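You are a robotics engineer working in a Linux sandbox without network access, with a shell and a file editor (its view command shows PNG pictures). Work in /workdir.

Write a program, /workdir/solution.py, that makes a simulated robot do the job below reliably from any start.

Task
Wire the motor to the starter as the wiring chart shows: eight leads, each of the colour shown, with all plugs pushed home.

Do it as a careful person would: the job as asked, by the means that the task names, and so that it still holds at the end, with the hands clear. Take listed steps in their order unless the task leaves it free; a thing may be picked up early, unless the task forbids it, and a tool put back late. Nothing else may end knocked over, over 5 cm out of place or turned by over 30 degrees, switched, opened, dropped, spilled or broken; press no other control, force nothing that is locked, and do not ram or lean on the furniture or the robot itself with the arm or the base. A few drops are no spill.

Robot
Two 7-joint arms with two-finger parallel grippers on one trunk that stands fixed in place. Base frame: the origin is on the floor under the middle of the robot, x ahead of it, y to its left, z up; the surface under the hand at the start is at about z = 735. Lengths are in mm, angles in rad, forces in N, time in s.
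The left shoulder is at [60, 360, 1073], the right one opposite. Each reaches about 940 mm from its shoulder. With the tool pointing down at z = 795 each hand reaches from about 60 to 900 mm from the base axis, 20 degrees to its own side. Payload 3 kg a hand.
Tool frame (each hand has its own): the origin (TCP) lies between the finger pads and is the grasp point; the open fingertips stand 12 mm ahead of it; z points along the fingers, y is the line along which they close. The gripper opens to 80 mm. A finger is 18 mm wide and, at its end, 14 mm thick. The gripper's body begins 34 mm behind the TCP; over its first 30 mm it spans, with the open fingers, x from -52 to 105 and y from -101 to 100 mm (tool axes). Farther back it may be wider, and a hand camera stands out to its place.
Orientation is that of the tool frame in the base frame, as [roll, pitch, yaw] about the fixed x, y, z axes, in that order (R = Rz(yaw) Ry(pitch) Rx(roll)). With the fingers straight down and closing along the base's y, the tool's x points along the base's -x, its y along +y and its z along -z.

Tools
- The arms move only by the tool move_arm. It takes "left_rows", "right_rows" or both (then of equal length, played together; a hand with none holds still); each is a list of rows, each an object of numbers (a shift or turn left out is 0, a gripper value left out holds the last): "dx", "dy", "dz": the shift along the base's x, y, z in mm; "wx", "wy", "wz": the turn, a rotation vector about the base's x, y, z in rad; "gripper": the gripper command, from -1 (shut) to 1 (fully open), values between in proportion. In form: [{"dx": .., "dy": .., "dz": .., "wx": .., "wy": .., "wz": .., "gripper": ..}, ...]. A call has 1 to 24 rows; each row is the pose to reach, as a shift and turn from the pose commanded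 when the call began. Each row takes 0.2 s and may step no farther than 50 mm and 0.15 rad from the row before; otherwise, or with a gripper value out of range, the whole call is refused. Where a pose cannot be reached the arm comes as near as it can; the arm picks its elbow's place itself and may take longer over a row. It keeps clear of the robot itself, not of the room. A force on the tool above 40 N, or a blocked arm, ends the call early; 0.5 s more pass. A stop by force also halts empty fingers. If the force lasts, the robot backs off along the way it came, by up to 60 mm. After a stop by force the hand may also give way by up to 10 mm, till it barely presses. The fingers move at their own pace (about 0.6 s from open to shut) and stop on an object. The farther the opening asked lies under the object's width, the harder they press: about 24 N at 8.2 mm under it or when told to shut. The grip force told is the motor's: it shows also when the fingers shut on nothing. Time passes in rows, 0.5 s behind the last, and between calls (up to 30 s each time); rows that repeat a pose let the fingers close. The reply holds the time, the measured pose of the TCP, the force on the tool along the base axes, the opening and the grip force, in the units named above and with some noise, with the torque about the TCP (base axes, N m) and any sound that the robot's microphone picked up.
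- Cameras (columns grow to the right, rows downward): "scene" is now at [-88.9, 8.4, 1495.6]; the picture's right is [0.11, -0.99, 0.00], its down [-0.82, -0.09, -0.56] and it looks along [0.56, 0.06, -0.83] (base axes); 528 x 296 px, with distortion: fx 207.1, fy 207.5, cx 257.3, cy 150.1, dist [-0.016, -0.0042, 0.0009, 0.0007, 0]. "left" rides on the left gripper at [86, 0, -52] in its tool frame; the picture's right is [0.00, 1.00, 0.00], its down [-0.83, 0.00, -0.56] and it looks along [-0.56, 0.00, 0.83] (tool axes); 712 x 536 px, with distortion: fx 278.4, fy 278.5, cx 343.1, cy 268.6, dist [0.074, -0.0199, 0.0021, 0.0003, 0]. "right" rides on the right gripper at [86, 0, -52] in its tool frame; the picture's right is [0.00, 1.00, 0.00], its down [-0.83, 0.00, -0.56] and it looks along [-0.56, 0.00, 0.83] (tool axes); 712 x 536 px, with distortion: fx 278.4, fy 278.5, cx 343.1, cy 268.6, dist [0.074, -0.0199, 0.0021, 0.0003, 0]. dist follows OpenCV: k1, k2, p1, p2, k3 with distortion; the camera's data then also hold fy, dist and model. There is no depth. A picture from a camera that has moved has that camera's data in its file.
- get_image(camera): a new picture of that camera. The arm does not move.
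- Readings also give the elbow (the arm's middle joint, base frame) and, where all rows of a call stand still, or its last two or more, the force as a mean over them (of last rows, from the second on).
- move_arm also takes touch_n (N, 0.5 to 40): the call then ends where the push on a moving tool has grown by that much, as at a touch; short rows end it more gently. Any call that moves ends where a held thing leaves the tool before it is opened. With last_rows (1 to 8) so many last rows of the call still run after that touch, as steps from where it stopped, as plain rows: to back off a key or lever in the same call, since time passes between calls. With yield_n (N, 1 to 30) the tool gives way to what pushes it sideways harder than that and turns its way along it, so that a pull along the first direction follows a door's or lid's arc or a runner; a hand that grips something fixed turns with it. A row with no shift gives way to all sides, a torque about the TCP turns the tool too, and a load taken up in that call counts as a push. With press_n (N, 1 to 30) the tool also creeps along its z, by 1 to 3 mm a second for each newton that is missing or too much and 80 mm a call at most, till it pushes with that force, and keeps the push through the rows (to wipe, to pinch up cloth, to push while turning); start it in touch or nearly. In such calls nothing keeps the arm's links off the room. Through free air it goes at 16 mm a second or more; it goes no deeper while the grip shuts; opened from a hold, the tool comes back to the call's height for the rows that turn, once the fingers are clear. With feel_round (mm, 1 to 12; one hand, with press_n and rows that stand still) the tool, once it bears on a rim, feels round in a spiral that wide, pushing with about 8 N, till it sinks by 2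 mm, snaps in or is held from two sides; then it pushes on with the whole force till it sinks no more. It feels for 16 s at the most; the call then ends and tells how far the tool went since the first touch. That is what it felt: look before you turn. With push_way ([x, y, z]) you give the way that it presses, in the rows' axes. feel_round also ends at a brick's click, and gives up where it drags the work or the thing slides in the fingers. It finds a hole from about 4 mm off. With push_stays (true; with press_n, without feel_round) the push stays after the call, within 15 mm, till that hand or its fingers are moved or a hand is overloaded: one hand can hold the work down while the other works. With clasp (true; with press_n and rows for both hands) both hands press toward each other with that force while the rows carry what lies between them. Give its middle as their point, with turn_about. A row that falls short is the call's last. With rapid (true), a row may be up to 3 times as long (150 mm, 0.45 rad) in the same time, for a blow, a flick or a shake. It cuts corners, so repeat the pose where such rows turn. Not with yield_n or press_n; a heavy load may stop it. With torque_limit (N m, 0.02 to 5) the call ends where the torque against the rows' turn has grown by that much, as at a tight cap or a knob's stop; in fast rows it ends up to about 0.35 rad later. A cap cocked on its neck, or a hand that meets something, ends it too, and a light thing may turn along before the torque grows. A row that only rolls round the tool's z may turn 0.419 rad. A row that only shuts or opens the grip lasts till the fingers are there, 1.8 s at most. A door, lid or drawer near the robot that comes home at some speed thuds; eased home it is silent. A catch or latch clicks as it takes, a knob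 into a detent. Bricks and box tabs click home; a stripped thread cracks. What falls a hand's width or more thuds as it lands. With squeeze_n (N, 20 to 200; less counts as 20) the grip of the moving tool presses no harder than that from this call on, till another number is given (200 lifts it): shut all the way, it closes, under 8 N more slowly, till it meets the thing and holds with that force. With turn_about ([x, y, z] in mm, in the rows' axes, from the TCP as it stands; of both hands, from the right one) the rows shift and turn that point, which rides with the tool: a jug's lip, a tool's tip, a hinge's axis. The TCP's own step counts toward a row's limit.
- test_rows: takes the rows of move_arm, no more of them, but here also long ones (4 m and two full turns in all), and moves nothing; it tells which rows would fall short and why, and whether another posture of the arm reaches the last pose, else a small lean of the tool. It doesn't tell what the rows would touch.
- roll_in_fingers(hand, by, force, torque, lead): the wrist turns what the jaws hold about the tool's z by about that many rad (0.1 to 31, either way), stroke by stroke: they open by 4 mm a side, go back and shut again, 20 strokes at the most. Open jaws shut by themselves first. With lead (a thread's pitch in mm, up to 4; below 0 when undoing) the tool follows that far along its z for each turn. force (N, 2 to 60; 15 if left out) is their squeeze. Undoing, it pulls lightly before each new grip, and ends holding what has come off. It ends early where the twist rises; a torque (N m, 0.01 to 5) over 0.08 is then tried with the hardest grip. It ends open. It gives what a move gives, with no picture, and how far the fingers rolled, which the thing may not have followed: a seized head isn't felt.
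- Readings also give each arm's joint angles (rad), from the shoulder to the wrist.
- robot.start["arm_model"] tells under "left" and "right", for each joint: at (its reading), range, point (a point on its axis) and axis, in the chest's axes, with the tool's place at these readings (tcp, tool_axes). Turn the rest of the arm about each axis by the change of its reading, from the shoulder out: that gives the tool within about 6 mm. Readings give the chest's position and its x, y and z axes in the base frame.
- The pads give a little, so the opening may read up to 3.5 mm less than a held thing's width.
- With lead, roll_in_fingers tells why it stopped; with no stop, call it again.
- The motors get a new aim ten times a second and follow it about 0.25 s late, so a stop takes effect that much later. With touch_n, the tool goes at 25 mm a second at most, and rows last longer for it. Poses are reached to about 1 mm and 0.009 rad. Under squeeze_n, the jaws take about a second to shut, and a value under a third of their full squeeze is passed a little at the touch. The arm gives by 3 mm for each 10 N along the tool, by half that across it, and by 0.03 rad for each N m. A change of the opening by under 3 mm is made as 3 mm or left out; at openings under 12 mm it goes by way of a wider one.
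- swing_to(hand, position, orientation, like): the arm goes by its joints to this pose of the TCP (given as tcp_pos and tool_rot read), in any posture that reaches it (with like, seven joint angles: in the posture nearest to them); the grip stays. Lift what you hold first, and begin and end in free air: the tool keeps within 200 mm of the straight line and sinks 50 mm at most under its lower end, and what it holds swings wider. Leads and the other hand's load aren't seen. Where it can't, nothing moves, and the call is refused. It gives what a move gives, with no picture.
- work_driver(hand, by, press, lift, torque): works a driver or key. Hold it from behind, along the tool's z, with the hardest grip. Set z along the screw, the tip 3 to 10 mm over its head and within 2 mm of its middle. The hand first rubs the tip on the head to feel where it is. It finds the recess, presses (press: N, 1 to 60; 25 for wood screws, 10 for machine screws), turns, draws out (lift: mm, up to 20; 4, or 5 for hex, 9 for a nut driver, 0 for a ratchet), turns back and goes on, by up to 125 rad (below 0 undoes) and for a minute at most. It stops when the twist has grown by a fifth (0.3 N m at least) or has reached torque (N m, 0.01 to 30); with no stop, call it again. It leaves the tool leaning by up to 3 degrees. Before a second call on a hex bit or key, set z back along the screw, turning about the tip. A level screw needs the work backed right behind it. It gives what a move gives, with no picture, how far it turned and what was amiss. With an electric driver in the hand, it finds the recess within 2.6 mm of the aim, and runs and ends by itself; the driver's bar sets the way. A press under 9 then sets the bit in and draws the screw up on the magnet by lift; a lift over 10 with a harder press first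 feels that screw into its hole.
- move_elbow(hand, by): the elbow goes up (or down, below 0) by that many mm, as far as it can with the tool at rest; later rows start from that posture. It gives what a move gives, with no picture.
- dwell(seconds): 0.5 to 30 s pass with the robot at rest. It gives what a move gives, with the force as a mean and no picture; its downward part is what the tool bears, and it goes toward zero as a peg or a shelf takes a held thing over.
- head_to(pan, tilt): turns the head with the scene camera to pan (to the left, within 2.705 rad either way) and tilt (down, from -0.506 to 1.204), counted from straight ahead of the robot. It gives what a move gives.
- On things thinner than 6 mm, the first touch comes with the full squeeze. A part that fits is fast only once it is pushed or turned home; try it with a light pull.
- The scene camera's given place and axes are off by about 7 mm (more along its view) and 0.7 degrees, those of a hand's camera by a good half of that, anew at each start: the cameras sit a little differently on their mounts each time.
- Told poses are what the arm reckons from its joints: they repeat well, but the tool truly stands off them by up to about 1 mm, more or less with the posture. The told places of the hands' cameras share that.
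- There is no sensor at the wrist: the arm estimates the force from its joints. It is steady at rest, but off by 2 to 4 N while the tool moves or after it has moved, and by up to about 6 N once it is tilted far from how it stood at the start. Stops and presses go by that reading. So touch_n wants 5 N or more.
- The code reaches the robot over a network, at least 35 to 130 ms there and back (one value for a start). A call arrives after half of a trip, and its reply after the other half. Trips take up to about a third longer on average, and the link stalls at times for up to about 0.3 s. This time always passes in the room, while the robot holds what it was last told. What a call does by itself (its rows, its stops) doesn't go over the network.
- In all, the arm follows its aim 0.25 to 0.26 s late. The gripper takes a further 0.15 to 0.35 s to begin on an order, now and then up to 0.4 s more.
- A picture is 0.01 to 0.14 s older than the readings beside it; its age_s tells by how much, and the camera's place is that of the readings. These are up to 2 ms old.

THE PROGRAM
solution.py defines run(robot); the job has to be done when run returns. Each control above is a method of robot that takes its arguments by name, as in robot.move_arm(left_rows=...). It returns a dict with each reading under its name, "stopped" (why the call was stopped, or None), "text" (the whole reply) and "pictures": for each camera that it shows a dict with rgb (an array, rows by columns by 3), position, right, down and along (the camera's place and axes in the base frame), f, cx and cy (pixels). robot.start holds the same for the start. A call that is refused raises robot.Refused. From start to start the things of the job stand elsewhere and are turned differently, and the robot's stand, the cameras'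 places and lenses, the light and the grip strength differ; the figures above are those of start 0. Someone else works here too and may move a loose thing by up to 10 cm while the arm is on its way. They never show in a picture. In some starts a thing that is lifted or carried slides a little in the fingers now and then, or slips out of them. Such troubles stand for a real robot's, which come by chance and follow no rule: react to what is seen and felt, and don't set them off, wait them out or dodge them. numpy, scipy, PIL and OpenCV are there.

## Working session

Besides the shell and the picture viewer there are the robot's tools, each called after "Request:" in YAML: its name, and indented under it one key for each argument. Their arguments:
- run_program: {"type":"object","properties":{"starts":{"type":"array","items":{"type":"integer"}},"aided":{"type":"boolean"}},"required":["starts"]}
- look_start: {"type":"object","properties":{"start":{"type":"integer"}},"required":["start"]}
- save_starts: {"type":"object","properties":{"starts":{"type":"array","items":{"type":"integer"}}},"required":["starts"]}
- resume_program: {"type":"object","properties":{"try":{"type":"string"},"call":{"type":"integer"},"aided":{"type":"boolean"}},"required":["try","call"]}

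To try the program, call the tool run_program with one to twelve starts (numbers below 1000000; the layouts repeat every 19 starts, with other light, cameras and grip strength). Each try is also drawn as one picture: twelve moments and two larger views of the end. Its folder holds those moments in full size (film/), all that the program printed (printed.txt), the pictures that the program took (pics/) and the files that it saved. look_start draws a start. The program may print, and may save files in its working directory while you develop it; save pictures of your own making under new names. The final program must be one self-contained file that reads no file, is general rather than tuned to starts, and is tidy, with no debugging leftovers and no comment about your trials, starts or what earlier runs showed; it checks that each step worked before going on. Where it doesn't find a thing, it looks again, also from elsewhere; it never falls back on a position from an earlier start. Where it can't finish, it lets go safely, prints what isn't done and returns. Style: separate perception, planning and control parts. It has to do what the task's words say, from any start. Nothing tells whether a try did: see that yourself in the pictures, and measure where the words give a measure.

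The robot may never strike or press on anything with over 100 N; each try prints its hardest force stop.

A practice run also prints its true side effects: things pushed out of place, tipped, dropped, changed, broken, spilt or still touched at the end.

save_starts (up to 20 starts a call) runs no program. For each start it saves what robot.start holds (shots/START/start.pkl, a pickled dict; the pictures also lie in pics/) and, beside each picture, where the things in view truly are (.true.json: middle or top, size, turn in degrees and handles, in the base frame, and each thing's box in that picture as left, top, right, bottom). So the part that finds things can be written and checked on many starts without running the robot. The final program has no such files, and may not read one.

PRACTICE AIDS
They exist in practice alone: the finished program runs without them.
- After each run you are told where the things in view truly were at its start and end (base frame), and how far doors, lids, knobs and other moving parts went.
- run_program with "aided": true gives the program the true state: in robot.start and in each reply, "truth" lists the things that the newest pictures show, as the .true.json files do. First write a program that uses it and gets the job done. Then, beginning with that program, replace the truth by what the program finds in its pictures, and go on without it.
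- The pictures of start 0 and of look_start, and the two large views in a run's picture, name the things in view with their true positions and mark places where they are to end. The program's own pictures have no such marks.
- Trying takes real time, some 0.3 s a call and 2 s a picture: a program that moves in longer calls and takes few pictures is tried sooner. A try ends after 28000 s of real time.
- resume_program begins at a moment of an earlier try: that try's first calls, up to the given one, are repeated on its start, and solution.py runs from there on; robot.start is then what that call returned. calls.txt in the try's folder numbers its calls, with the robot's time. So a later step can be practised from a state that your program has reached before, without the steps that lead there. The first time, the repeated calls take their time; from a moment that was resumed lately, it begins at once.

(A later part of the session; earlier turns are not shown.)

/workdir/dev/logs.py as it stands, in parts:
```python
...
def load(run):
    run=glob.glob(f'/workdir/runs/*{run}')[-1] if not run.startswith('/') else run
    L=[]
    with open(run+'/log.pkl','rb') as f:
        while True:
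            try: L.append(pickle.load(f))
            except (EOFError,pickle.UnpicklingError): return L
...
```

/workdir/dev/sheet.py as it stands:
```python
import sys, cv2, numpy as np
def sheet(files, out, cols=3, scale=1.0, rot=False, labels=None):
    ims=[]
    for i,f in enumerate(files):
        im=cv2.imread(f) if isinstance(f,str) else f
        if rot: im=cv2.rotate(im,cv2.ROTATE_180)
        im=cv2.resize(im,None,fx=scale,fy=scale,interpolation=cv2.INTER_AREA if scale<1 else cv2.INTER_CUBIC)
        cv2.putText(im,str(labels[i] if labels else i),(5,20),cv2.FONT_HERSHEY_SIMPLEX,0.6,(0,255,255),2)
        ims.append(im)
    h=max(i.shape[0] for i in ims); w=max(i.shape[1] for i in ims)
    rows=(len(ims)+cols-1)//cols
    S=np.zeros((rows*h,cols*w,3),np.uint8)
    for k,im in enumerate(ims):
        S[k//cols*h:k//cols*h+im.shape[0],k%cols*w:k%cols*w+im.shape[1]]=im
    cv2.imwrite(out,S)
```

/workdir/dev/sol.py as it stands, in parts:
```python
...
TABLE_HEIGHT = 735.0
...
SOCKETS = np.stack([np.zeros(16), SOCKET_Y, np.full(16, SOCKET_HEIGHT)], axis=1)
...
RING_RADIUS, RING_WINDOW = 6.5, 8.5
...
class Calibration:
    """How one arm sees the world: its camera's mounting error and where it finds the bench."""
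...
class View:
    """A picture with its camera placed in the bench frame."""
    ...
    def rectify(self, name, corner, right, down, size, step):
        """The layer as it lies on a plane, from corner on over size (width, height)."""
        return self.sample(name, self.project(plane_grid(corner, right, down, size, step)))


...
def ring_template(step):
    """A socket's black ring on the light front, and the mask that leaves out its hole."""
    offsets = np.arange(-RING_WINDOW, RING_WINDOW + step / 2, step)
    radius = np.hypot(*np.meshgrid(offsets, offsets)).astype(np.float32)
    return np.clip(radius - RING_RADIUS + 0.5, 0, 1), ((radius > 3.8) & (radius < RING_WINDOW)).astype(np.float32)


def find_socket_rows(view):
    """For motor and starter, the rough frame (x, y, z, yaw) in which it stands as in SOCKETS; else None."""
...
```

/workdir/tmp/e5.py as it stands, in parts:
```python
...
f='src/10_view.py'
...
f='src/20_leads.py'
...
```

```bash
cd /workdir && cat src/60_skills.py src/70_rig.py src/80_job.py
```

```text
# ----------------------------------------------------------------------------- control: handling leads

ROCKING = np.radians([0, 0, 0, 0, 2, 2, 0, -4, -2, -2, 0, 4])       # a turn about the pin's tip for each push
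SAG = 0.6                                                           # how far the hand sinks as it moves forward


class Mishap(Exception):
    """A step did not work; the table has to be looked at anew."""


class Hand(Arm):
    """An arm that takes, lays and plugs in; held is the plug between its fingers, in the hand's frame."""
    held = None

    def go(self, waypoints, slack=8.0, **options):
        """Moves through the waypoints and checks that the hand has arrived with what it held."""
        unhindered = self.follow(waypoints, **options)
        if self.held and self.gap < 7:
            colour, self.held = self.held.colour, None
            raise Mishap(f"a {colour} plug left the fingers")
        if not (unhindered and self.is_at(*waypoints[-1], slack)):
            raise Mishap(f"the {self.name} hand did not get where it was sent")

    def in_hand(self, plug):
        back = self.axes.inv()
        return plug.moved(back, -back.apply(self.position))

    @property
    def held_plug(self):
        return self.held.moved(self.axes, self.position)

    def come_down(self, grip, height, opening, entries=(0.0,)):
        """Brings the open fingers round a grip's place, with their tips at this height.

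        They come down at the first of the entries, as shifts from the place, where nothing is under them.
        """
        place = np.append(grip.place[:2], height + FINGER_LENGTH)
        for entry in entries:
            above = place + entry + 20 * Z
            self.go([(above, grip.axes)], opening=opening, step=25)
            self.settle(above, grip.axes, 0.8)
            self.move(place + entry, grip.axes, step=6, touch_n=8)
            note("down", entry, self.position - place)  #DEV
            if self.position[2] - FINGER_LENGTH < max(grip.place[2] - 1.0, height + 1.0):
                if np.any(entry):
                    self.move(place, grip.axes, step=5, touch_n=10)
                return
            self.move(above, grip.axes)
        raise Mishap("something is in the fingers' way")

    def shut_on(self, plug):
        self.set_fingers(0)
        note("shut", self.gap, self.reading("gripper_force"))  #DEV
        if not 9 < self.gap < 12.7:
            raise Mishap(f"the fingers missed a {plug.colour} plug")
        held = self.in_hand(plug)
        self.held = replace(held, middle=np.array([np.hypot(*held.middle[:2]), 0, held.middle[2]]), yaw=0.0)

    def let_go(self, opening):
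        self.held = None
        self.set_fingers(opening)
        self.move(self.position + 30 * Z, step=12)
        self.rise(115)

    # loose leads

    def look_closely(self, plug, grip, panel, top):
        """Measures a loose plug from two sides; gives it with a map of its surroundings."""
        views = []
        for across in (30, -30):
            above = np.append(laid_out(np.array([-15.0, across]), plug.middle, grip.yaw), 75)
            self.go([(self.reach.within(above), hand_axes(grip.yaw))], slack=50, opening=30)
            views.append(self.view())
        x, y, _ = plug.middle
        table = TableMap(views, panel, (x - 70, x + 70), (y - 70, y + 70))
        found = [p for p in find_plugs(table, top, plug.colour, 3)
                 if np.linalg.norm(p.middle - plug.middle) < 15 and abs(wrap(p.yaw - plug.yaw)) < 0.6]
        if not found:
            raise Mishap(f"a {plug.colour} plug is no longer where it was")
        return fit_lying_plug(views, found[0]), table

    def take(self, plug, grip, panel, top):
        """Grips a loose plug by its body; the fingertips stay above cables that lie beside it."""
        plug, table = self.look_closely(plug, grip, panel, top)
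        grip = plan_grip(plug, self.reach, panel)
        if grip is None:
            raise Mishap(f"a {plug.colour} plug lies out of the hand's reach")
        note("close", show(plug), "crowd", crowding(table, grip), "back", np.linalg.norm(grip.place - plug.middle), "lean", grip.lean)  #DEV
        tips = 4.8 if crowding(table, grip) > 0.02 else 2.2 + 5 * grip.lean
        opening = 20 + 22 * abs(wrap(grip.yaw - plug.yaw))
        self.come_down(grip, max(tips, grip.place[2] - 4.5), opening, (0.0, clearest_entry(table, plug, grip)))
        self.shut_on(plug)

    def take_cable(self, grip):
        """Pinches a cable off the table."""
        self.go([(grip.place + 90 * Z, grip.axes)], opening=20)
        self.come_down(grip, 0.3, 20)
        self.set_fingers(0)
        note("shut on cable", self.gap, self.position)  #DEV

    def lay(self, far_end, route):
        """Lifts the whole lead off the table and lets it down again along the route."""
        above = self.reach.within(np.array([np.clip(far_end[0] + 60, -160, -40), far_end[1], HANG_HEIGHT]))
        self.go([(self.position + 30 * Z, None)], slack=40, step=15)
        self.go([(above, hand_axes())], slack=90, step=30, sway=3)
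        self.go([self.reach.pose_at(route[0])], slack=170, step=42, sway=6)
        self.go([self.reach.pose_at(point) for point in route[1:]], slack=30, step=26)

    def lift(self):
        self.go([(self.position + 30 * Z, None), (np.append(self.position[:2], 105), None)], step=15)

    def put_down(self):
        """Sets what is held on the table under the hand and lets go."""
        self.move(np.append(self.position[:2], 14.5), step=8, touch_n=8)
        self.let_go(24)

    # plugs and sockets

    def look_at(self, box, position, axes, **options):
        """A picture of a box from about this pose, by which the box has been found anew."""
        for across in (0, 25, -25):
            self.go([(position + across * Y, axes)], step=25, **options)
            view = self.view()
            if box.follow(view):
                note("box", box.sockets[0], box.pose[:2], np.degrees(box.yaw))  #DEV
                return view
        box.lost = True
        raise Mishap("a terminal box is not where it was")

    def aim(self, box, socket):
        """Measures the held plug above its socket; gives the hand's pose with the pin just before the hole."""
        earlier, view = (self.look_at(box, *holding_pose(self.held, box.place(SOCKETS[socket] + tip), box.yaw))
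                         for tip in ([-15, 0, 75], [-5, 0, 54]))
        was = self.held  #DEV
        self.held = self.in_hand(fit_held_plug(view, earlier, self.held_plug))
        note("held", show(was), "| firm", show(self.held))  #DEV
        if not -MOST_LEAN < self.held.pitch < MOST_NOD + 0.07 or self.held.middle[0] < -4:
            raise Mishap(f"a {self.held.colour} plug has slid too far in the fingers")
        return holding_pose(self.held, box.place(SOCKETS[socket] - 5 * X) + SAG * Z, box.yaw)

    def depth_in(self, box, socket):
        return (self.held_plug.at(PIN_TIP) - box.place(SOCKETS[socket])) @ heading(box.yaw)

    def find_hole(self, box, socket):
        """Sets the pin into the socket, feeling round for it if need be; tells whether it went in."""
        before = self.position  #DEV
        way = heading(box.yaw)
        self.move(self.position + 10.5 * way, step=3.5, touch_n=8)
        note("probe", self.depth_in(box, socket), self.force, self.position - before)  #DEV
        if self.depth_in(box, socket) < 3.5:
            self.move(rest=2, press_n=10, feel_round=6, push_way=self.calibration.turn.apply(way).tolist())
            note("feel", self.depth_in(box, socket), self.position - before)  #DEV
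        return self.depth_in(box, socket) > 3.5

    def push_home(self, box, socket):
        """Pushes until the plug snaps in, rocking one that binds; the box may yield a little meanwhile."""
        way = heading(box.yaw)
        self.move(self.position + (HOME_DEPTH + 4 - self.depth_in(box, socket)) * way, step=3, touch_n=24)
        note("push", self.depth_in(box, socket), self.force, self.rig.sounds)  #DEV
        for angle in ROCKING:
            if "snap" in self.rig.sounds or self.depth_in(box, socket) > HOME_DEPTH + 4.5:
                break
            tip, turn = self.held_plug.at(PIN_TIP), Rotation.from_rotvec(angle * np.cross(Z, way))
            stroke = np.clip((24 + self.force @ way) / 3, 0, 3)
            self.move(tip + turn.apply(self.position - tip) + stroke * way, turn * self.axes, touch_n=24)
            note("push", self.depth_in(box, socket), self.force, self.rig.sounds, np.degrees(angle))  #DEV
        return "snap" in self.rig.sounds

    def plug_in(self, box, socket):
        """Plugs in the held plug and lets go of it once it has snapped in."""
        for _ in range(2):
            position, axes = self.aim(box, socket)
            self.go([(position + 45 * Z, axes), (position, axes)], step=15)
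            self.settle(position, axes, 0.6)
            self.rig.sounds = ""
            if self.find_hole(box, socket) and self.push_home(box, socket):
                self.let_go(16)
                return
            position = position - 6 * heading(box.yaw)
            self.move(position, axes, step=5)
            self.go([(position + 45 * Z, axes)], step=15)
        raise Mishap(f"a {self.held.colour} plug does not go into its socket")

    def inspect(self, box, socket, colour):
        """The plug in a socket and how far it stands out from home, or None if none is seen there."""
        for across in (0, 18):
            view = self.look_at(box, box.place(SOCKETS[socket] + [-35, across, 81]), hand_axes(box.yaw), opening=40)
            if seen := fit_seated_plug(view, colour, box, socket):
                return seen
        return None

    def take_seated(self, plug):
        """Grips a seated plug between its neighbours."""
        self.come_down(Grip(plug.at(-3), plug.yaw), SOCKET_HEIGHT - 4.5, 16)
        self.shut_on(plug)

    def press_home(self, plug, out):
        """Pushes in a plug that stands out by this much."""
        self.take_seated(plug)
        self.move(self.position + (out + 4) * heading(plug.yaw), step=1.5, touch_n=24)
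        note("press", out, self.force, self.rig.sounds[-20:])  #DEV
        self.let_go(16)

    def unplug(self, box, socket, colour):
        """Pulls a plug out of its socket; tells whether there was one."""
        seen = self.inspect(box, socket, colour)
        if seen:
            self.take_seated(seen[0])
            self.move(self.position - 28 * heading(box.yaw), step=4)
        return bool(seen)
class Rig:
    """The robot with its latest readings and the sounds that it has heard."""

    def __init__(self, robot):
        self.robot = robot
        self.readings = robot.start
        self.sounds = ""
        self.left, self.right = Hand(self, "left"), Hand(self, "right")
        self.arms = (self.left, self.right)

    def play(self, rows_of, **options):
        """Plays rows for one or both hands, in as many calls as it takes."""
        length = max(map(len, rows_of.values()))
        rows_of = {name: rows + rows[-1:] * (length - len(rows)) for name, rows in rows_of.items()}
        for first in range(0, length, 24):
            call = {f"{name}_rows": [rebased(row, rows[first - 1]) if first else row
                                     for row in rows[first:first + 24]] for name, rows in rows_of.items()}
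            self.readings = self.robot.move_arm(**call, **options)
            self.sounds += " ".join(line for line in self.readings["text"].splitlines() if line.startswith("heard"))
            note("move", list(call), [np.round(a.position, 1) for a in self.arms if a.name in rows_of], (self.readings["stopped"] or "")[:90], self.readings["text"].count("heard") and self.sounds[-30:], options, self.readings["time_s"], "q", [a.reading("joint angles") for a in self.arms if a.name in rows_of])  #DEV
            if self.readings["stopped"]:
                return False
        return True


def rebased(row, origin):
    """The row as a shift and turn from an earlier row."""
    turn, earlier = (Rotation.from_rotvec([r["wx"], r["wy"], r["wz"]]) for r in (row, origin))
    shift = {key: row[key] - origin[key] for key in ("dx", "dy", "dz")}
    return {**row, **shift, **dict(zip(("wx", "wy", "wz"), map(float, (turn * earlier.inv()).as_rotvec())))}


# ----------------------------------------------------------------------------- the job

SEARCH_PITCH = np.radians(25)
SEARCH_POSES = ((1, 60.0), (-1, 60.0), (1, 250.0), (-1, -150.0))    # this or the other hand, y in the base frame
CALIBRATION_POSES = ((-170, 110, 150, 0, 10, 0), (-100, 110, 60, 0, 0, 0), (-130, 160, 90, -25, 0, 0),
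                     (-130, 80, 90, 25, 0, 0), (-110, 110, 140, 0, -20, 0), (-140, 110, 130, 0, 0, 18),
                     (-140, 110, 130, 0, 0, -18), (-28, 127, 121, 0, 0, 0))   # x, y, z, yaw, pitch, roll
MOST_STEPS = 70


class Job:
    def __init__(self, robot):
        self.rig = Rig(robot)
        self.panel = None
        self.planner = None
        self.home = set()
        self.steps = 0

    def call(self, side):
        """Sends the other hand out of the way and gives this one."""
        hand, other = self.rig.arms[::side]
        other.withdraw()
        return hand

    # getting to know the bench

    def find_boxes(self, side):
        """For each box, the rough frame in which it stands as in SOCKETS."""
        for looking_side, y in SEARCH_POSES:
            hand = self.call(looking_side * side)
            place = hand.calibration.to_bench([380, y, TABLE_HEIGHT + 215])
            hand.move(place, hand_axes(pitch=SEARCH_PITCH), opening=80)
            if frames := find_socket_rows(View(hand.picture(), Calibration())):
                return np.array(frames) + TABLE_HEIGHT * np.append(Z, 0)
        raise Mishap("the sockets were not found")

    def calibrate_hand(self, side, own):
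        """Calibrates a hand's camera on the box on its side, in that box's frame; gives the box."""
        for shift in (0, 25, -20):
            frames = self.find_boxes(side)
            hand = self.call(side)
            hand.calibration = Calibration(bench=frames[own])
            pictures = []
            for x, y, z, *angles in CALIBRATION_POSES:
                hand.move([x, side * (y - shift), z], hand_axes(*np.radians(angles)), opening=80)
                pictures.append(hand.picture())
            fitted = calibrate(pictures, frames, own)
            note("cal", hand.name, fitted and (fitted.mount[:3], np.degrees(fitted.mount[3:]), fitted.bench[:3], np.degrees(fitted.bench[3])))  #DEV
            if fitted:
                hand.calibration = replace(fitted, gains=white_balance(View(pictures[0], fitted), BOXES[own]))
                return Box(BOXES[own], View(pictures[-1], hand.calibration))
        raise Mishap(f"the {hand.name} camera could not be calibrated")

    def calibrate_hands(self):
        """Calibrates both hands and brings them and the boxes into the bench frame."""
        boxes = self.calibrate_hand(1, 0), self.calibrate_hand(-1, 1)
        x, y, _, yaw = bench_frame([hand.calibration.bench for hand in self.rig.arms])
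        for hand, box in zip(self.rig.arms, boxes):
            own = hand.calibration
            hand.calibration = replace(own, bench=np.array([x, y, own.bench[2], yaw]))
            box.put(hand.calibration.to_bench(own.to_base(box.middle)), own.bench[3] - yaw)
            note("boxpose", box.pose[:2], np.degrees(box.yaw))  #DEV
        self.panel = Panel(*boxes)

    def find_lost_boxes(self):
        for side, box in ((1, self.panel.motor), (-1, self.panel.starter)):
            for across in (0, 70, -70):
                if box.lost:
                    hand = self.call(side)
                    hand.move(box.middle + [-200, across, 180], hand_axes(pitch=SEARCH_PITCH), opening=80)
                    box.search(hand.view())

    def read_wires(self):
        for side, x, z in ((1, -60, 345), (-1, -60, 345), (1, -100, 355), (-1, -30, 335)):
            hand = self.call(side)
            hand.move([x, 0, z], hand_axes(pitch=np.radians(45)), opening=80)
            wires = read_chart(hand.view(), self.panel.motor, self.panel.starter)
            hand.move([-130, side * 150, 300], hand_axes())
            note("chart", wires and [(w.colour, w.motor, w.starter) for w in wires])  #DEV
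            if wires:
                return wires
        return None

    def overview(self, shift=0.0):
        """Pictures of the whole table, each hand looking at its own half."""
        views = []
        for hand in self.rig.arms:
            hand.straighten()
        for y in (420.0, 150.0):
            places = {hand: hand.reach.within(np.array([-190.0, hand.side * y + shift, 245])) for hand in self.rig.arms}
            self.rig.play({hand.name: hand.rows([(place, hand_axes())], opening=80) for hand, place in places.items()})
            views += [hand.view() for hand in self.rig.arms]
        return views

    def set_up(self):
        for _ in range(2):
            self.calibrate_hands()
            if wires := self.read_wires():
                reaches = [hand.reach for hand in self.rig.arms]
                self.planner = Planner(wires, reaches, self.panel, find_table_top(self.overview()))
                return
        raise Mishap("the chart could not be read")

    # wiring

    def choose_step(self):
        """Looks the table over, from elsewhere again if need be, until a step is found."""
        for shift in (0.0, 60.0, -60.0):
            table = TableMap(self.overview(shift), self.panel, (-400, 0), (-660, 660))
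            if step := self.planner.next_step(table, last_resort=shift < 0):
                note("STEP", step.side, show(step.plug) if step.plug else step.grip, "->", step.socket, step.route[-1:] , "cost", step.cost)  #DEV
                return step
        raise Mishap("no lead that is still needed was found within reach")

    def check(self, hand, socket):
        """Presses a socket's plug in if it stands out and notes whether it is home; tells if there is one."""
        box, colour = self.panel.box_of(socket), self.planner.colours[socket]
        seen = hand.inspect(box, socket, colour)
        if seen and seen[1] > SNUG:
            hand.press_home(*seen)
            seen = hand.inspect(box, socket, colour)
        if seen and seen[1] < HOME_TOLERANCE:
            self.home.add(socket)
        return bool(seen)

    def pick_up(self, hand, step):
        if step.plug is None:
            hand.take_cable(step.grip)
        elif step.plug.socket is None:
            hand.take(step.plug, step.grip, self.panel, self.planner.top)
        else:
            socket = step.plug.socket
            pulled = hand.unplug(self.panel.box_of(socket), socket, step.plug.colour)
            self.planner.plugged.discard(socket)
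            self.home.discard(socket)
            if not pulled:
                raise Mishap(f"a {step.plug.colour} plug has come out of its socket")

    def carry_out(self, hand, step):
        self.pick_up(hand, step)
        if step.route:
            hand.lay(step.far_end, step.route)
        else:
            hand.lift()
        if step.socket is None:
            hand.put_down()
            return
        hand.plug_in(self.panel.box_of(step.socket), step.socket)
        self.planner.plugged.add(step.socket)
        self.check(hand, step.socket)

    def recover(self, hand, step):
        """Frees the hand after a mishap: a whole lead is laid aside, a second plug is put back."""
        if hand.held and step.socket not in self.planner.plugged:
            hand.rise(105)
            with suppress(Mishap):
                if step.route:
                    hand.lay(hand.position - 120 * X, parking_route(self.panel, hand.side * 450.0, hand.side))
                else:
                    hand.go([(step.grip.place + 100 * Z, step.grip.axes)], step=20)
            hand.put_down()
        elif step.plug is None:
            hand.put_down()
        else:
            hand.let_go(max(hand.gap, 16))
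        self.find_lost_boxes()

    def attempt(self, step):
        hand = self.call(step.side)
        try:
            self.carry_out(hand, step)
        except Mishap as mishap:
            print(f"Trying again: {mishap}.")
            note("MISHAP", mishap)  #DEV
            self.planner.failures.append(step)
            self.recover(hand, step)

    def wire_up(self):
        """Takes step after step until every socket has a plug."""
        while len(self.planner.plugged) < len(SOCKETS):
            self.steps += 1
            if self.steps > MOST_STEPS:
                raise Mishap("too many steps have failed")
            self.attempt(self.choose_step())

    def check_all(self):
        """Looks at every plug once more and seats anew those that stand out."""
        self.home.clear()
        for socket in sorted(self.planner.plugged):
            step = self.planner.reseating_step(socket)
            hand = self.call(step.side)
            try:
                if not self.check(hand, socket):
                    self.planner.plugged.discard(socket)
                elif socket not in self.home:
                    self.attempt(step)
            except Mishap as mishap:
                print(f"Socket {socket + 1} from the left could not be checked: {mishap}.")
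                self.recover(hand, step)

    def run(self):
        try:
            self.set_up()
            for _ in range(3):
                self.wire_up()
                self.check_all()
                if len(self.home) == len(SOCKETS):
                    break
        except (Mishap, self.rig.robot.Refused) as trouble:
            print(f"Giving up: {trouble}.")
        for hand in self.rig.arms:
            if hand.held:
                hand.put_down()
            hand.withdraw()
        missing = [socket + 1 for socket in range(len(SOCKETS)) if socket not in self.home]
        print(f"Not done: no plug is home in sockets {missing}, counted from the left." if missing
              else "All eight leads are wired as the chart shows, with all plugs home.")


def run(robot):
    Job(robot).run()
```

```bash
cd /workdir && ls runs/028_start47 && grep -v '^move' runs/028_start47/dev.txt | cut -c1-220 | head -50; cat runs/028_start47/printed.txt; cat dev/logs.py; cat dev/shim.py
```

```text
calls.txt
dev.txt
film
film.png
log.pkl
pics
printed.txt
solution.py
PIC 0 left t 7.80
PIC 1 right t 19.70
PIC 2 left t 30.90
PIC 3 left t 33.20
PIC 4 left t 35.80
PIC 5 left t 39.10
PIC 6 left t 41.80
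PIC 7 left t 44.20
PIC 8 left t 46.90
PIC 9 left t 49.20
rings 24 17.50 7.86
cal left None
PIC 10 left t 62.40
PIC 11 right t 73.40
PIC 12 left t 84.60
PIC 13 left t 86.90
PIC 14 left t 89.30
PIC 15 left t 92.40
PIC 16 left t 95.10
PIC 17 left t 97.50
PIC 18 left t 100.30
PIC 19 left t 102.60
rings 62 61.50 1.12
cal left None
PIC 20 left t 116.80
PIC 21 right t 127.80
PIC 22 left t 140.00
PIC 23 left t 142.40
PIC 24 left t 144.80
PIC 25 left t 147.90
PIC 26 left t 150.60
PIC 27 left t 153.10
PIC 28 left t 155.90
PIC 29 left t 158.10
rings 31 18.50 6.95
cal left None
Giving up: the left camera could not be calibrated.
Not done: no plug is home in sockets [1, 2, 3, 4, 5, 6, 7, 8, 9, 10, 11, 12, 13, 14, 15, 16], counted from the left.
import pickle,glob,sys
sys.path.insert(0,'/workdir/dev')
import numpy as np, cv2, sol
from sheet import sheet
def load(run):
    run=glob.glob(f'/workdir/runs/*{run}')[-1] if not run.startswith('/') else run
    L=[]
    with open(run+'/log.pkl','rb') as f:
        while True:
            try: L.append(pickle.load(f))
            except (EOFError,pickle.UnpicklingError): return L
def view(e): return sol.View(e['pic'],sol.Calibration(*e['cal']))
def img(e,crop=None):
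    im=e['pic']['rgb'][::-1,::-1,::-1]
    return (im[crop[1]:crop[3],crop[0]:crop[2]] if crop else im).copy()
if __name__=='__main__':
    L=load(sys.argv[1]); idx=list(eval(sys.argv[2])); cols=int(sys.argv[3]); sc=float(sys.argv[4]); crop=eval(sys.argv[5]) if len(sys.argv)>5 else None
    sheet([img(L[i],crop) for i in idx],'/workdir/tmp/s0.png',cols,sc,False,idx)
import pickle, os
np.set_printoptions(precision=1, suppress=True, linewidth=200)
_count = [0]
def note(*a):
    with open('dev.txt', 'a') as f:
        print(*[('%.2f' % x if isinstance(x, (float, np.floating)) else x) for x in a], file=f)
def keep(arm, reply):
    c = arm.calibration
    with open('log.pkl', 'ab') as f:
        pickle.dump(dict(arm=arm.name, pic=reply['pictures'][arm.name], cal=(c.mount, c.bench, c.gains), truth=reply.get('truth'),
                         pos=arm.position, axes=arm.axes.as_rotvec(), gap=arm.gap), f)
    note('PIC', _count[0], arm.name, 't', arm.rig.readings['time_s']); _count[0] += 1
def show(p):
    return '%s %s y%.0f p%.1f s%.2f' % (p.colour, np.round(p.middle, 1), np.degrees(p.yaw), np.degrees(p.pitch), p.score)
def spy(arm, tag):
    if tag == 'miss':
        arm.picture()
    else:
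        r = arm.rig.robot.get_image(camera='scene')
        t = r.get('truth') or []
        note('SPY', tag, arm.position, [(np.round(arm.calibration.to_bench(p['centre'])), p['yaw'] - 90, p['tilt']) for p in t if p['name'].endswith('plug') and p['centre'][2] > 750])
```

```bash
cd /workdir && python3 dev/logs.py 028_start47 "[0,1,2,3,9,10,11,12,19,20,21,22]" 4 0.6
```

```text
(no output)
```

View /workdir/tmp/s0.png

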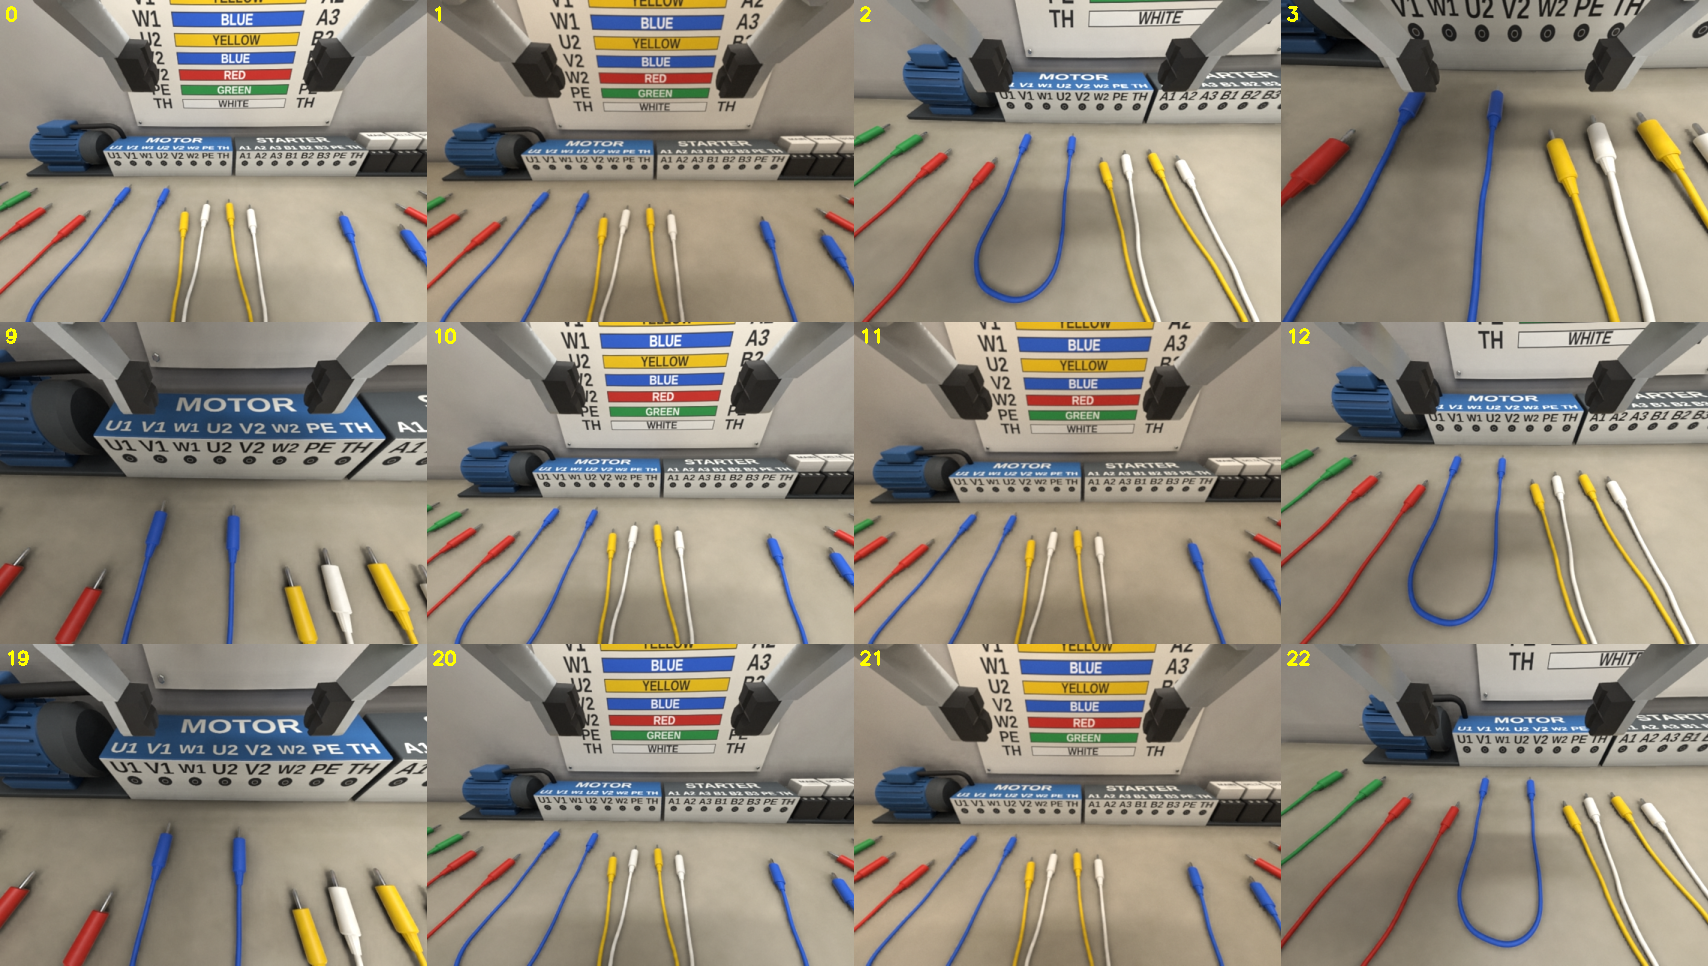

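```bash
cd /workdir && cat > tmp/k1.py <<'E'
import sys; sys.path.insert(0,'dev')
from logs import *
from sol import *
import sol
sol.note=lambda *a: print('   ',*a)
L=load('028_start47')
for i in (0,1,10,11,20,21):
    print(i, L[i]['arm'], find_socket_rows(View(L[i]['pic'],Calibration())), L[i]['cal'][1])
for t in L[0]['truth'] or []:
    if 'plug' not in t['name']: print(t['name'], t.get('centre'), t.get('yaw'))
for first,s in ((2,1),(12,11),(22,21)):
    frames=np.array(find_socket_rows(View(L[s]['pic'],Calibration())))+TABLE_HEIGHT*np.append(Z,0)
    for k in range(first,first+8):
        v=View(L[k]['pic'],Calibration(bench=frames[0]))
        out=[]
        for so in range(8):
            step,reach=0.25,13; span=RING_WINDOW+reach
            template,mask=ring_template(step)
            p=v.rectify("grey", SOCKETS[so] + span * (Y + Z), -Y, -Z, (2 * span, 2 * span), step)
            m=np.nan_to_num(cv2.matchTemplate(p,template,cv2.TM_CCOEFF_NORMED,mask=mask),posinf=0,neginf=0)
            _,top,_,(c,r)=cv2.minMaxLoc(m)
            out.append('%.2f(%4.1f,%4.1f)'%(top,c*step-reach,r*step-reach))
        print(k,*out)
E
python3 tmp/k1.py
```

```text
0 left None [  0.   0. 735.   0.]
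1 right [array([5.74216456e+02, 4.80193427e+01, 0.00000000e+00, 1.74532925e-02]), array([ 5.74216456e+02,  3.79806573e+01,  0.00000000e+00, -1.74532925e-02])] [  0.   0. 735.   0.]
10 left None [5.74216456e+02 4.80193427e+01 7.35000000e+02 1.74532925e-02]
11 right [array([5.74216456e+02, 7.80193427e+01, 0.00000000e+00, 1.74532925e-02]), array([ 5.74216456e+02,  3.79806573e+01,  0.00000000e+00, -1.74532925e-02])] [  0.   0. 735.   0.]
20 left None [5.74216456e+02 7.80193427e+01 7.35000000e+02 1.74532925e-02]
21 right [array([5.74216456e+02, 7.80193427e+01, 0.00000000e+00, 1.74532925e-02]), array([ 5.74216456e+02,  3.79806573e+01,  0.00000000e+00, -1.74532925e-02])] [  0.   0. 735.   0.]
red patch lead [348.0, 339.0, 737.0] None
yellow patch lead [308.0, -323.0, 736.0] None
blue patch lead [397.0, 210.0, 738.0] None
yellow patch lead [350.0, 74.0, 738.0] None
blue patch lead [330.0, -113.0, 737.0] None
red patch lead [377.0, -269.0, 738.0] None
2 0.85(13.0,-12.2) 0.89(13.0,-12.0) 0.89(13.0,-12.0) 0.87(13.0,-11.5) 0.82(13.0,-11.2) 0.74(13.0,-11.0) 0.57(13.0,-11.0) 0.50(-13.0,-10.8)
3 0.36(-9.5,13.0) 0.83(13.0,-12.2) 0.99(13.0,-12.0) 0.99(13.0,-12.0) 0.98(13.0,-11.8) 0.96(13.0,-11.5) 0.83(13.0,-11.5) 0.45( 8.8, 4.5)
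4 0.41(-12.8, 7.2) 0.48(-6.0, 9.0) 0.99(12.2,-11.0) 0.98(12.8,-10.8) 0.96(13.0,-10.8) 0.80(13.0,-10.5) 0.45(13.0,-10.5) 0.61(-13.0,-10.2)
5 0.45(-6.2,11.0) 0.46(-13.0,-13.0) 0.50(-13.0,-13.0) 0.56(13.0,-13.0) 0.75(13.0,-13.0) 0.90(13.0,-13.0) 0.50(13.0,-13.0) 0.48(-0.8, 8.2)
6 0.42( 1.0,11.5) 0.42( 1.0, 2.5) 0.14(13.0,-13.0) 0.20(13.0,-13.0) 0.28(13.0,-13.0) 0.40(12.5,-13.0) 0.56(12.2,-13.0) 0.71(12.0,-13.0)
7 0.50(-8.8,-10.2) 0.96(-12.0,-11.0) 0.96(-12.2,-10.8) 0.97(-12.5,-10.5) 0.97(-12.8,-10.2) 0.97(-12.8,-9.8) 0.98(-12.8,-9.5) 0.98(-12.2,-9.2)
8 0.46(-13.0,11.8) 0.45( 0.5,-1.2) 0.78( 9.8,-13.0) 0.84( 9.8,-13.0) 0.90( 9.8,-13.0) 0.95(10.0,-13.0) 0.97(10.2,-13.0) 0.97(10.8,-12.8)
9 0.76(13.0,-13.0) 0.94(13.0,-12.8) 0.97(13.0,-12.0) 0.98(12.8,-11.5) 0.98(13.0,-11.0) 0.97(13.0,-10.5) 0.80(13.0,-9.8) 0.49(13.0,-9.2)
12 0.51(-13.0,-3.8) 0.85(13.0,-12.0) 0.88(13.0,-11.8) 0.86(13.0,-11.5) 0.82(13.0,-11.2) 0.75(13.0,-11.0) 0.64(13.0,-10.8) 0.45(-13.0,-10.8)
13 0.47(-8.5,-1.2) 0.36(-10.8,13.0) 0.83(13.0,-12.5) 0.98(13.0,-12.2) 0.98(13.0,-12.2) 0.96(13.0,-12.0) 0.89(13.0,-12.0) 0.70(13.0,-11.8)
14 0.42(-7.0,-0.8) 0.42(-12.2, 7.2) 0.49(-4.8,-13.0) 0.99(13.0,-11.2) 0.94(13.0,-11.0) 0.76(13.0,-11.0) 0.50(13.0,-11.0) 0.55(-13.0,-10.8)
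15 0.49(-4.0,-6.8) 0.46(-6.5,11.5) 0.64(-13.0,-13.0) 0.60(-13.0,-13.0) 0.63(13.0,-13.0) 0.79(13.0,-13.0) 0.88(13.0,-13.0) 0.37(13.0,-11.5)
16 0.51(-10.8,-12.8) 0.40(-6.0,-3.2) 0.42(-2.8, 0.8) 0.23(13.0,-13.0) 0.34(13.0,-13.0) 0.50(13.0,-13.0) 0.67(12.5,-13.0) 0.82(12.5,-13.0)
17 0.55(-5.2,-3.5) 0.51(-9.2,-10.2) 0.96(-12.2,-10.8) 0.97(-12.5,-10.5) 0.97(-12.8,-10.2) 0.97(-13.0,-10.0) 0.98(-12.8,-9.5) 0.98(-12.8,-9.2)
18 0.45(-13.0,-6.8) 0.44(-13.0,12.2) 0.43(-12.8, 0.5) 0.88( 9.8,-13.0) 0.93( 9.8,-13.0) 0.97(10.0,-13.0) 0.97(10.2,-13.0) 0.97(10.8,-12.8)
19 0.48(-10.5,-10.5) 0.82(13.0,-12.5) 0.94(13.0,-12.0) 0.97(13.0,-11.5) 0.97(13.0,-10.8) 0.93(13.0,-10.2) 0.80(13.0,-9.8) 0.49(13.0,-9.2)
22 0.49(-13.0,-3.8) 0.91(13.0,-11.8) 0.90(13.0,-11.8) 0.86(13.0,-11.5) 0.80(13.0,-11.2) 0.67(13.0,-11.0) 0.54(13.0,-10.8) 0.54(-13.0,-10.5)
23 0.36( 0.5,13.0) 0.90(13.0,-12.8) 0.95(13.0,-12.8) 0.94(13.0,-12.5) 0.91(13.0,-12.2) 0.81(13.0,-12.2) 0.57(13.0,-12.2) 0.44(-4.0,12.2)
24 0.39(10.8,10.0) 0.99(12.5,-11.8) 0.98(12.8,-11.5) 0.94(13.0,-11.5) 0.77(13.0,-11.2) 0.48(13.0,-11.2) 0.58(-13.0,-11.0) 0.88(-13.0,-11.0)
25 0.53(-4.2,-5.5) 0.47(-7.2,11.5) 0.53(-13.0,-13.0) 0.50(13.0,-13.0) 0.69(13.0,-13.0) 0.81(13.0,-13.0) 0.47( 8.8, 8.8) 0.83(13.0,-12.8)
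26 0.41( 8.0,-9.5) 0.49(-8.5, 8.0) 0.18( 1.0,-8.0) 0.21(13.0,-13.0) 0.32(-2.2,-9.2) 0.41(12.5,-13.0) 0.54(12.2,-13.0) 0.45(12.5,-12.8)
27 0.52(-8.0,-3.2) 0.49(-12.2,-11.2) 0.97(-12.5,-10.8) 0.97(-12.8,-10.5) 0.97(-12.8,-10.2) 0.98(-12.8,-9.8) 0.98(-12.5,-9.5) 0.53(-7.0,-3.8)
28 0.43( 1.8, 0.5) 0.47( 5.2, 6.2) 0.82( 9.5,-13.0) 0.89( 9.5,-13.0) 0.93( 9.8,-13.0) 0.96(10.0,-13.0) 0.97(10.2,-13.0) 0.97(10.8,-12.8)
29 0.49(-13.0,-11.8) 0.92(13.0,-13.0) 0.97(13.0,-12.5) 0.97(13.0,-12.0) 0.95(13.0,-11.5) 0.86(13.0,-10.8) 0.64(13.0,-10.5) 0.41(-13.0,-10.2)
```

```bash
cd /workdir && cat > tmp/k2.py <<'E'
import sys,glob; sys.path.insert(0,'dev')
from logs import *
from sol import *
import sol, pickle
sol.note=lambda *a: None
cases=[]
for d in sorted(glob.glob('runs/02[3-8]_*')):
    L=[]
    try:
        with open(d+'/log.pkl','rb') as f:
            for _ in range(34):
                try: L.append(pickle.load(f))
                except EOFError: break
    except FileNotFoundError: continue
    T=open(d+'/dev.txt').read().split('\n')
    pics=[];n=0
    for t in T:
        if t.startswith('PIC'): n=int(t.split()[1])
        if t.startswith('cal ') and 'None' not in t: pics.append(n)
    if d.endswith('47'): cases.append((d,'left',L[0],L[2:10],None)); continue
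    for n in pics[:2]:
        if n+1<len(L):
            e=L[n]
            nxt=[x for x in L[n+1:] if x['arm']==e['arm']]
            if nxt: cases.append((d,e['arm'],L[n-8],L[n-7:n+1],nxt[0]['cal']))
for c in cases:
    for e in [c[2]]+c[3]: e.pop('truth',None)
pickle.dump(cases,open('tmp/calcases.pkl','wb'))
for d,arm,s,P,cal in cases:
    print(d[5:],arm,s['arm'],P[0]['cal'][1].round(2), cal and (cal[1].round(2), cal[0][:3].round(1), np.degrees(cal[0][3:]).round(1)))
E
python3 tmp/k2.py | cut -c1-200
```

```text
023_start11 left left [6.9443e+02 4.8080e+01 7.3500e+02 3.0000e-02] (array([676.98,  43.78, 735.23,   0.  ]), array([ 1.2, -7.3, -0.3]), array([-0.1,  0.1,  0.4]))
023_start11 right right [6.7178e+02 3.4980e+01 7.3500e+02 2.0000e-02] (array([676.98,  43.78, 735.43,   0.  ]), array([ 0.7,  0.4, -1.2]), array([-0.1,  0.4,  0.4]))
024_start15 left left [674.  44. 735.   0.] (array([672.61,  40.77, 735.66,   0.  ]), array([-4.3,  0.3,  2. ]), array([ 0.1,  0.3, -0.3]))
024_start15 right right [678.  39. 735.   0.] (array([672.61,  40.77, 735.34,   0.  ]), array([ 0.2, -1.7, -0.9]), array([-0.,  0.,  0.]))
024_start17 left left [628. -12. 735.   0.] (array([622.12,  -9.61, 735.78,   0.  ]), array([-0.2, -1.7, -0.1]), array([ 0.1,  0.4, -0.2]))
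024_start17 right right [614.  -8. 735.   0.] (array([622.12,  -9.61, 735.34,   0.  ]), array([0.5, 3.8, 2.5]), array([0. , 0.1, 0. ]))
024_start19 left left [564. 137. 735.   0.] (array([571.9 , 139.53, 735.61,   0.  ]), array([0.2, 1. , 5.4]), array([-0.5,  0.2,  0. ]))
024_start19 right right [572. 137. 735.   0.] (array([571.9 , 139.53, 735.36,   0.  ]), array([2.6, 0.8, 0.8]), array([0.1, 0. , 0. ]))
024_start2 left left [574. -14. 735.   0.] (array([572.26, -10.04, 736.26,  -0.  ]), array([ 2.1, -2.2,  1.2]), array([-0.3,  0.2,  0.2]))
024_start2 right right [ 5.7622e+02 -1.5020e+01  7.3500e+02 -2.0000e-02] (array([572.26, -10.04, 735.54,  -0.  ]), array([-0.7, -3.4,  8.7]), array([-0.3,  0.1, -0.1]))
024_start20 left left [6.9022e+02 1.4902e+02 7.3500e+02 2.0000e-02] (array([672.72, 140.12, 735.34,   0.  ]), array([-0.8, -5.1,  2. ]), array([ 0.1, -0.1, -0.4]))
024_start20 right right [ 6.7022e+02  1.3598e+02  7.3500e+02 -2.0000e-02] (array([672.72, 140.12, 735.01,   0.  ]), array([4. , 1.7, 3.7]), array([-0.2,  0.1, -0.4]))
024_start22 left left [516.  39. 735.   0.] (array([522.45,  41.11, 735.71,  -0.  ]), array([0. , 1.9, 0. ]), array([-0.2,  0.1,  0.1]))
024_start22 right right [ 5.2622e+02  3.2980e+01  7.3500e+02 -2.0000e-02] (array([522.45,  41.11, 735.64,  -0.  ]), array([ 2.1, -2.4,  9.3]), array([-0.1,  0.1,  0.1]))
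024_start23 left left [5.7822e+02 1.4602e+02 7.3500e+02 2.0000e-02] (array([572.43, 140.36, 735.66,   0.  ]), array([-1.6, -4.9,  3.8]), array([-0.4,  0. ,  0. ]))
024_start23 right right [576. 135. 735.   0.] (array([572.43, 140.36, 735.23,   0.  ]), array([ 3.4, -4.6,  5.9]), array([-0.5,  0.1,  0. ]))
024_start24 left left [6.2222e+02 8.9020e+01 7.3500e+02 2.0000e-02] (array([622.11,  90.06, 735.18,   0.  ]), array([-2.8, -1.1, -0.7]), array([-0.2,  0.2,  0.4]))
024_start24 right right [616.  92. 735.   0.] (array([622.11,  90.06, 735.4 ,   0.  ]), array([2.9, 1.4, 0.1]), array([ 0. , -0.5, -0.2]))
024_start25 left left [622.  -9. 735.   0.] (array([622.76,  -9.85, 735.7 ,   0.  ]), array([-1.6, -1.5,  4.1]), array([-0.2,  0. , -0.1]))
024_start25 right right [622.  -9. 735.   0.] (array([622.76,  -9.85, 736.12,   0.  ]), array([0.3, 2.7, 0.1]), array([ 0.2,  0.1, -0.1]))
024_start28 left left [572.  37. 735.   0.] (array([571.95,  40.16, 734.59,  -0.  ]), array([ 3. , -0.2, -0. ]), array([ 0.1,  0.1, -0.1]))
024_start28 right right [568.  42. 735.   0.] (array([571.95,  40.16, 735.24,  -0.  ]), array([1. , 0.3, 1.5]), array([-0.3, -0.2,  0.2]))
024_start30 left left [6.8043e+02 4.7080e+01 7.3500e+02 3.0000e-02] (array([676.61,  43.42, 734.98,  -0.  ]), array([ 0.2,  0.1, -2.8]), array([ 0.2, -0.1,  0.4]))
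024_start30 right right [672.  36. 735.   0.] (array([676.61,  43.42, 735.1 ,  -0.  ]), array([ 1.7, -1.8,  0.5]), array([-0.3,  0.3,  0.1]))
024_start33 left left [ 5.6178e+02  1.2802e+02  7.3500e+02 -2.0000e-02] (array([572.85, 139.4 , 735.83,   0.  ]), array([-0.6,  3.4, -8.5]), array([-0.2,  0.5,  0.2]))
024_start33 right right [566. 134. 735.   0.] (array([572.85, 139.4 , 735.23,   0.  ]), array([ 4.1,  2.3, -1.9]), array([-0.4,  0.3,  0. ]))
027_start28 left left [572.  36. 735.   0.] (array([571.9 ,  40.19, 734.5 ,   0.  ]), array([ 3. , -0.7,  0.2]), array([ 0.1,  0.1, -0.1]))
027_start28 right right [568.  42. 735.   0.] (array([571.9 ,  40.19, 735.58,   0.  ]), array([0.9, 1. , 1.2]), array([-0.3, -0.1,  0.1]))
027_start33 left left [ 5.6178e+02  1.2802e+02  7.3500e+02 -2.0000e-02] (array([573.29, 139.08, 736.01,  -0.  ]), array([-0.4,  3.5, -8.7]), array([-0.2,  0.5,  0.3]))
027_start33 right right [566. 134. 735.   0.] (array([573.29, 139.08, 735.5 ,  -0.  ]), array([ 3.5,  3.3, -1.8]), array([-0.4,  0.3, -0.1]))
028_start40 left left [568. -12. 735.   0.] (array([571.63,  -9.86, 735.16,  -0.  ]), array([-1.5,  0.6, -8.8]), array([-0.3,  0.2,  0.1]))
028_start40 right right [568. -13. 735.   0.] (array([571.63,  -9.86, 735.03,  -0.  ]), array([-0.9,  1.1,  4.9]), array([-0.2,  0.4, -0.1]))
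028_start41 left left [518.  44. 735.   0.] (array([522.25,  39.83, 733.44,  -0.  ]), array([-3.7, -2.2, -0.6]), array([-0.6, -0.2,  0.1]))
028_start41 right right [528.  35. 735.   0.] (array([522.25,  39.83, 735.08,  -0.  ]), array([-1.5, -2.8,  2. ]), array([0.2, 0.2, 0.2]))
028_start42 left left [574. 142. 735.   0.] (array([572.89, 140.05, 735.56,   0.  ]), array([ 3.6, -2.3, -1.4]), array([-0.1, -0.5, -0. ]))
028_start42 right right [576. 138. 735.   0.] (array([572.89, 140.05, 735.77,   0.  ]), array([ 1.2,  0.7, -9.1]), array([0.2, 0.1, 0.2]))
028_start43 left left [630.  92. 735.   0.] (array([622.23,  90.01, 735.5 ,  -0.  ]), array([ 1.7, -1. ,  5.8]), array([ 0.3,  0.1, -0.3]))
028_start43 right right [618.  95. 735.   0.] (array([622.23,  90.01, 735.17,  -0.  ]), array([-0.4,  1.6,  5.3]), array([ 0.1, -0.4, -0.2]))
028_start44 left left [622.  -5. 735.   0.] (array([622.13, -10.55, 736.15,   0.  ]), array([-4.3,  3.2, -2.6]), array([ 0.4, -0.2, -0.2]))
028_start44 right right [618. -15. 735.   0.] (array([622.13, -10.55, 735.19,   0.  ]), array([ 4.2, -0.8,  1.4]), array([-0.4,  0.3, -0.2]))
028_start45 left left [620.  -9. 735.   0.] (array([622.81, -10.46, 735.69,   0.  ]), array([-0.8,  1.1,  1.4]), array([-0.1,  0.1, -0.3]))
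028_start45 right right [624. -10. 735.   0.] (array([622.81, -10.46, 734.73,   0.  ]), array([-3. , -1.5,  4.8]), array([-0.1, -0.2,  0.1]))
028_start46 left left [676. 138. 735.   0.] (array([672.22, 140.11, 735.61,  -0.  ]), array([ 1. , -1.7,  1. ]), array([0. , 0.2, 0.1]))
028_start46 right right [674. 145. 735.   0.] (array([672.22, 140.11, 735.19,  -0.  ]), array([-3.5, -3.2, -8.6]), array([-0.2, -0. , -0.1]))
028_start47 left left [5.7422e+02 4.8020e+01 7.3500e+02 2.0000e-02] None
028_start48 left left [568. 143. 735.   0.] (array([572.53, 140.6 , 735.03,   0.  ]), array([-1.1, -0.2,  4.4]), array([-0.2,  0. ,  0.2]))
028_start48 right right [572. 142. 735.   0.] (array([572.53, 140.6 , 735.59,   0.  ]), array([-1.4, -0.7,  8.9]), array([-0.1, -0.3,  0.3]))
028_start50 left left [708.  84. 735.   0.] (array([722.51,  90.63, 736.19,   0.  ]), array([1.5, 4.2, 4.4]), array([-0.3,  0.2,  0.2]))
028_start50 right right [ 7.2822e+02  8.8980e+01  7.3500e+02 -2.0000e-02] (array([722.51,  90.63, 735.54,   0.  ]), array([-0.1,  2.1,  4. ]), array([ 0.3,  0. , -0.3]))
028_start51 left left [670. 146. 735.   0.] (array([672.52, 140.65, 736.67,  -0.  ]), array([-2.2,  1.8,  1. ]), array([-0.2, -0.1, -0.1]))
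028_start51 right right [678. 140. 735.   0.] (array([672.52, 140.65, 736.5 ,  -0.  ]), array([ 3.5, -3.8, -6.5]), array([-0.3, -0.4,  0.1]))
028_start54 left left [612.  84. 735.   0.] (array([623.36,  90.31, 734.92,   0.  ]), array([ 2.8,  0.3, -0.1]), array([-0.4,  0. ,  0.6]))
028_start54 right right [620.  95. 735.   0.] (array([623.36,  90.31, 735.31,   0.  ]), array([-0.7,  0. ,  3.4]), array([-0.3, -0.4,  0.4]))
```

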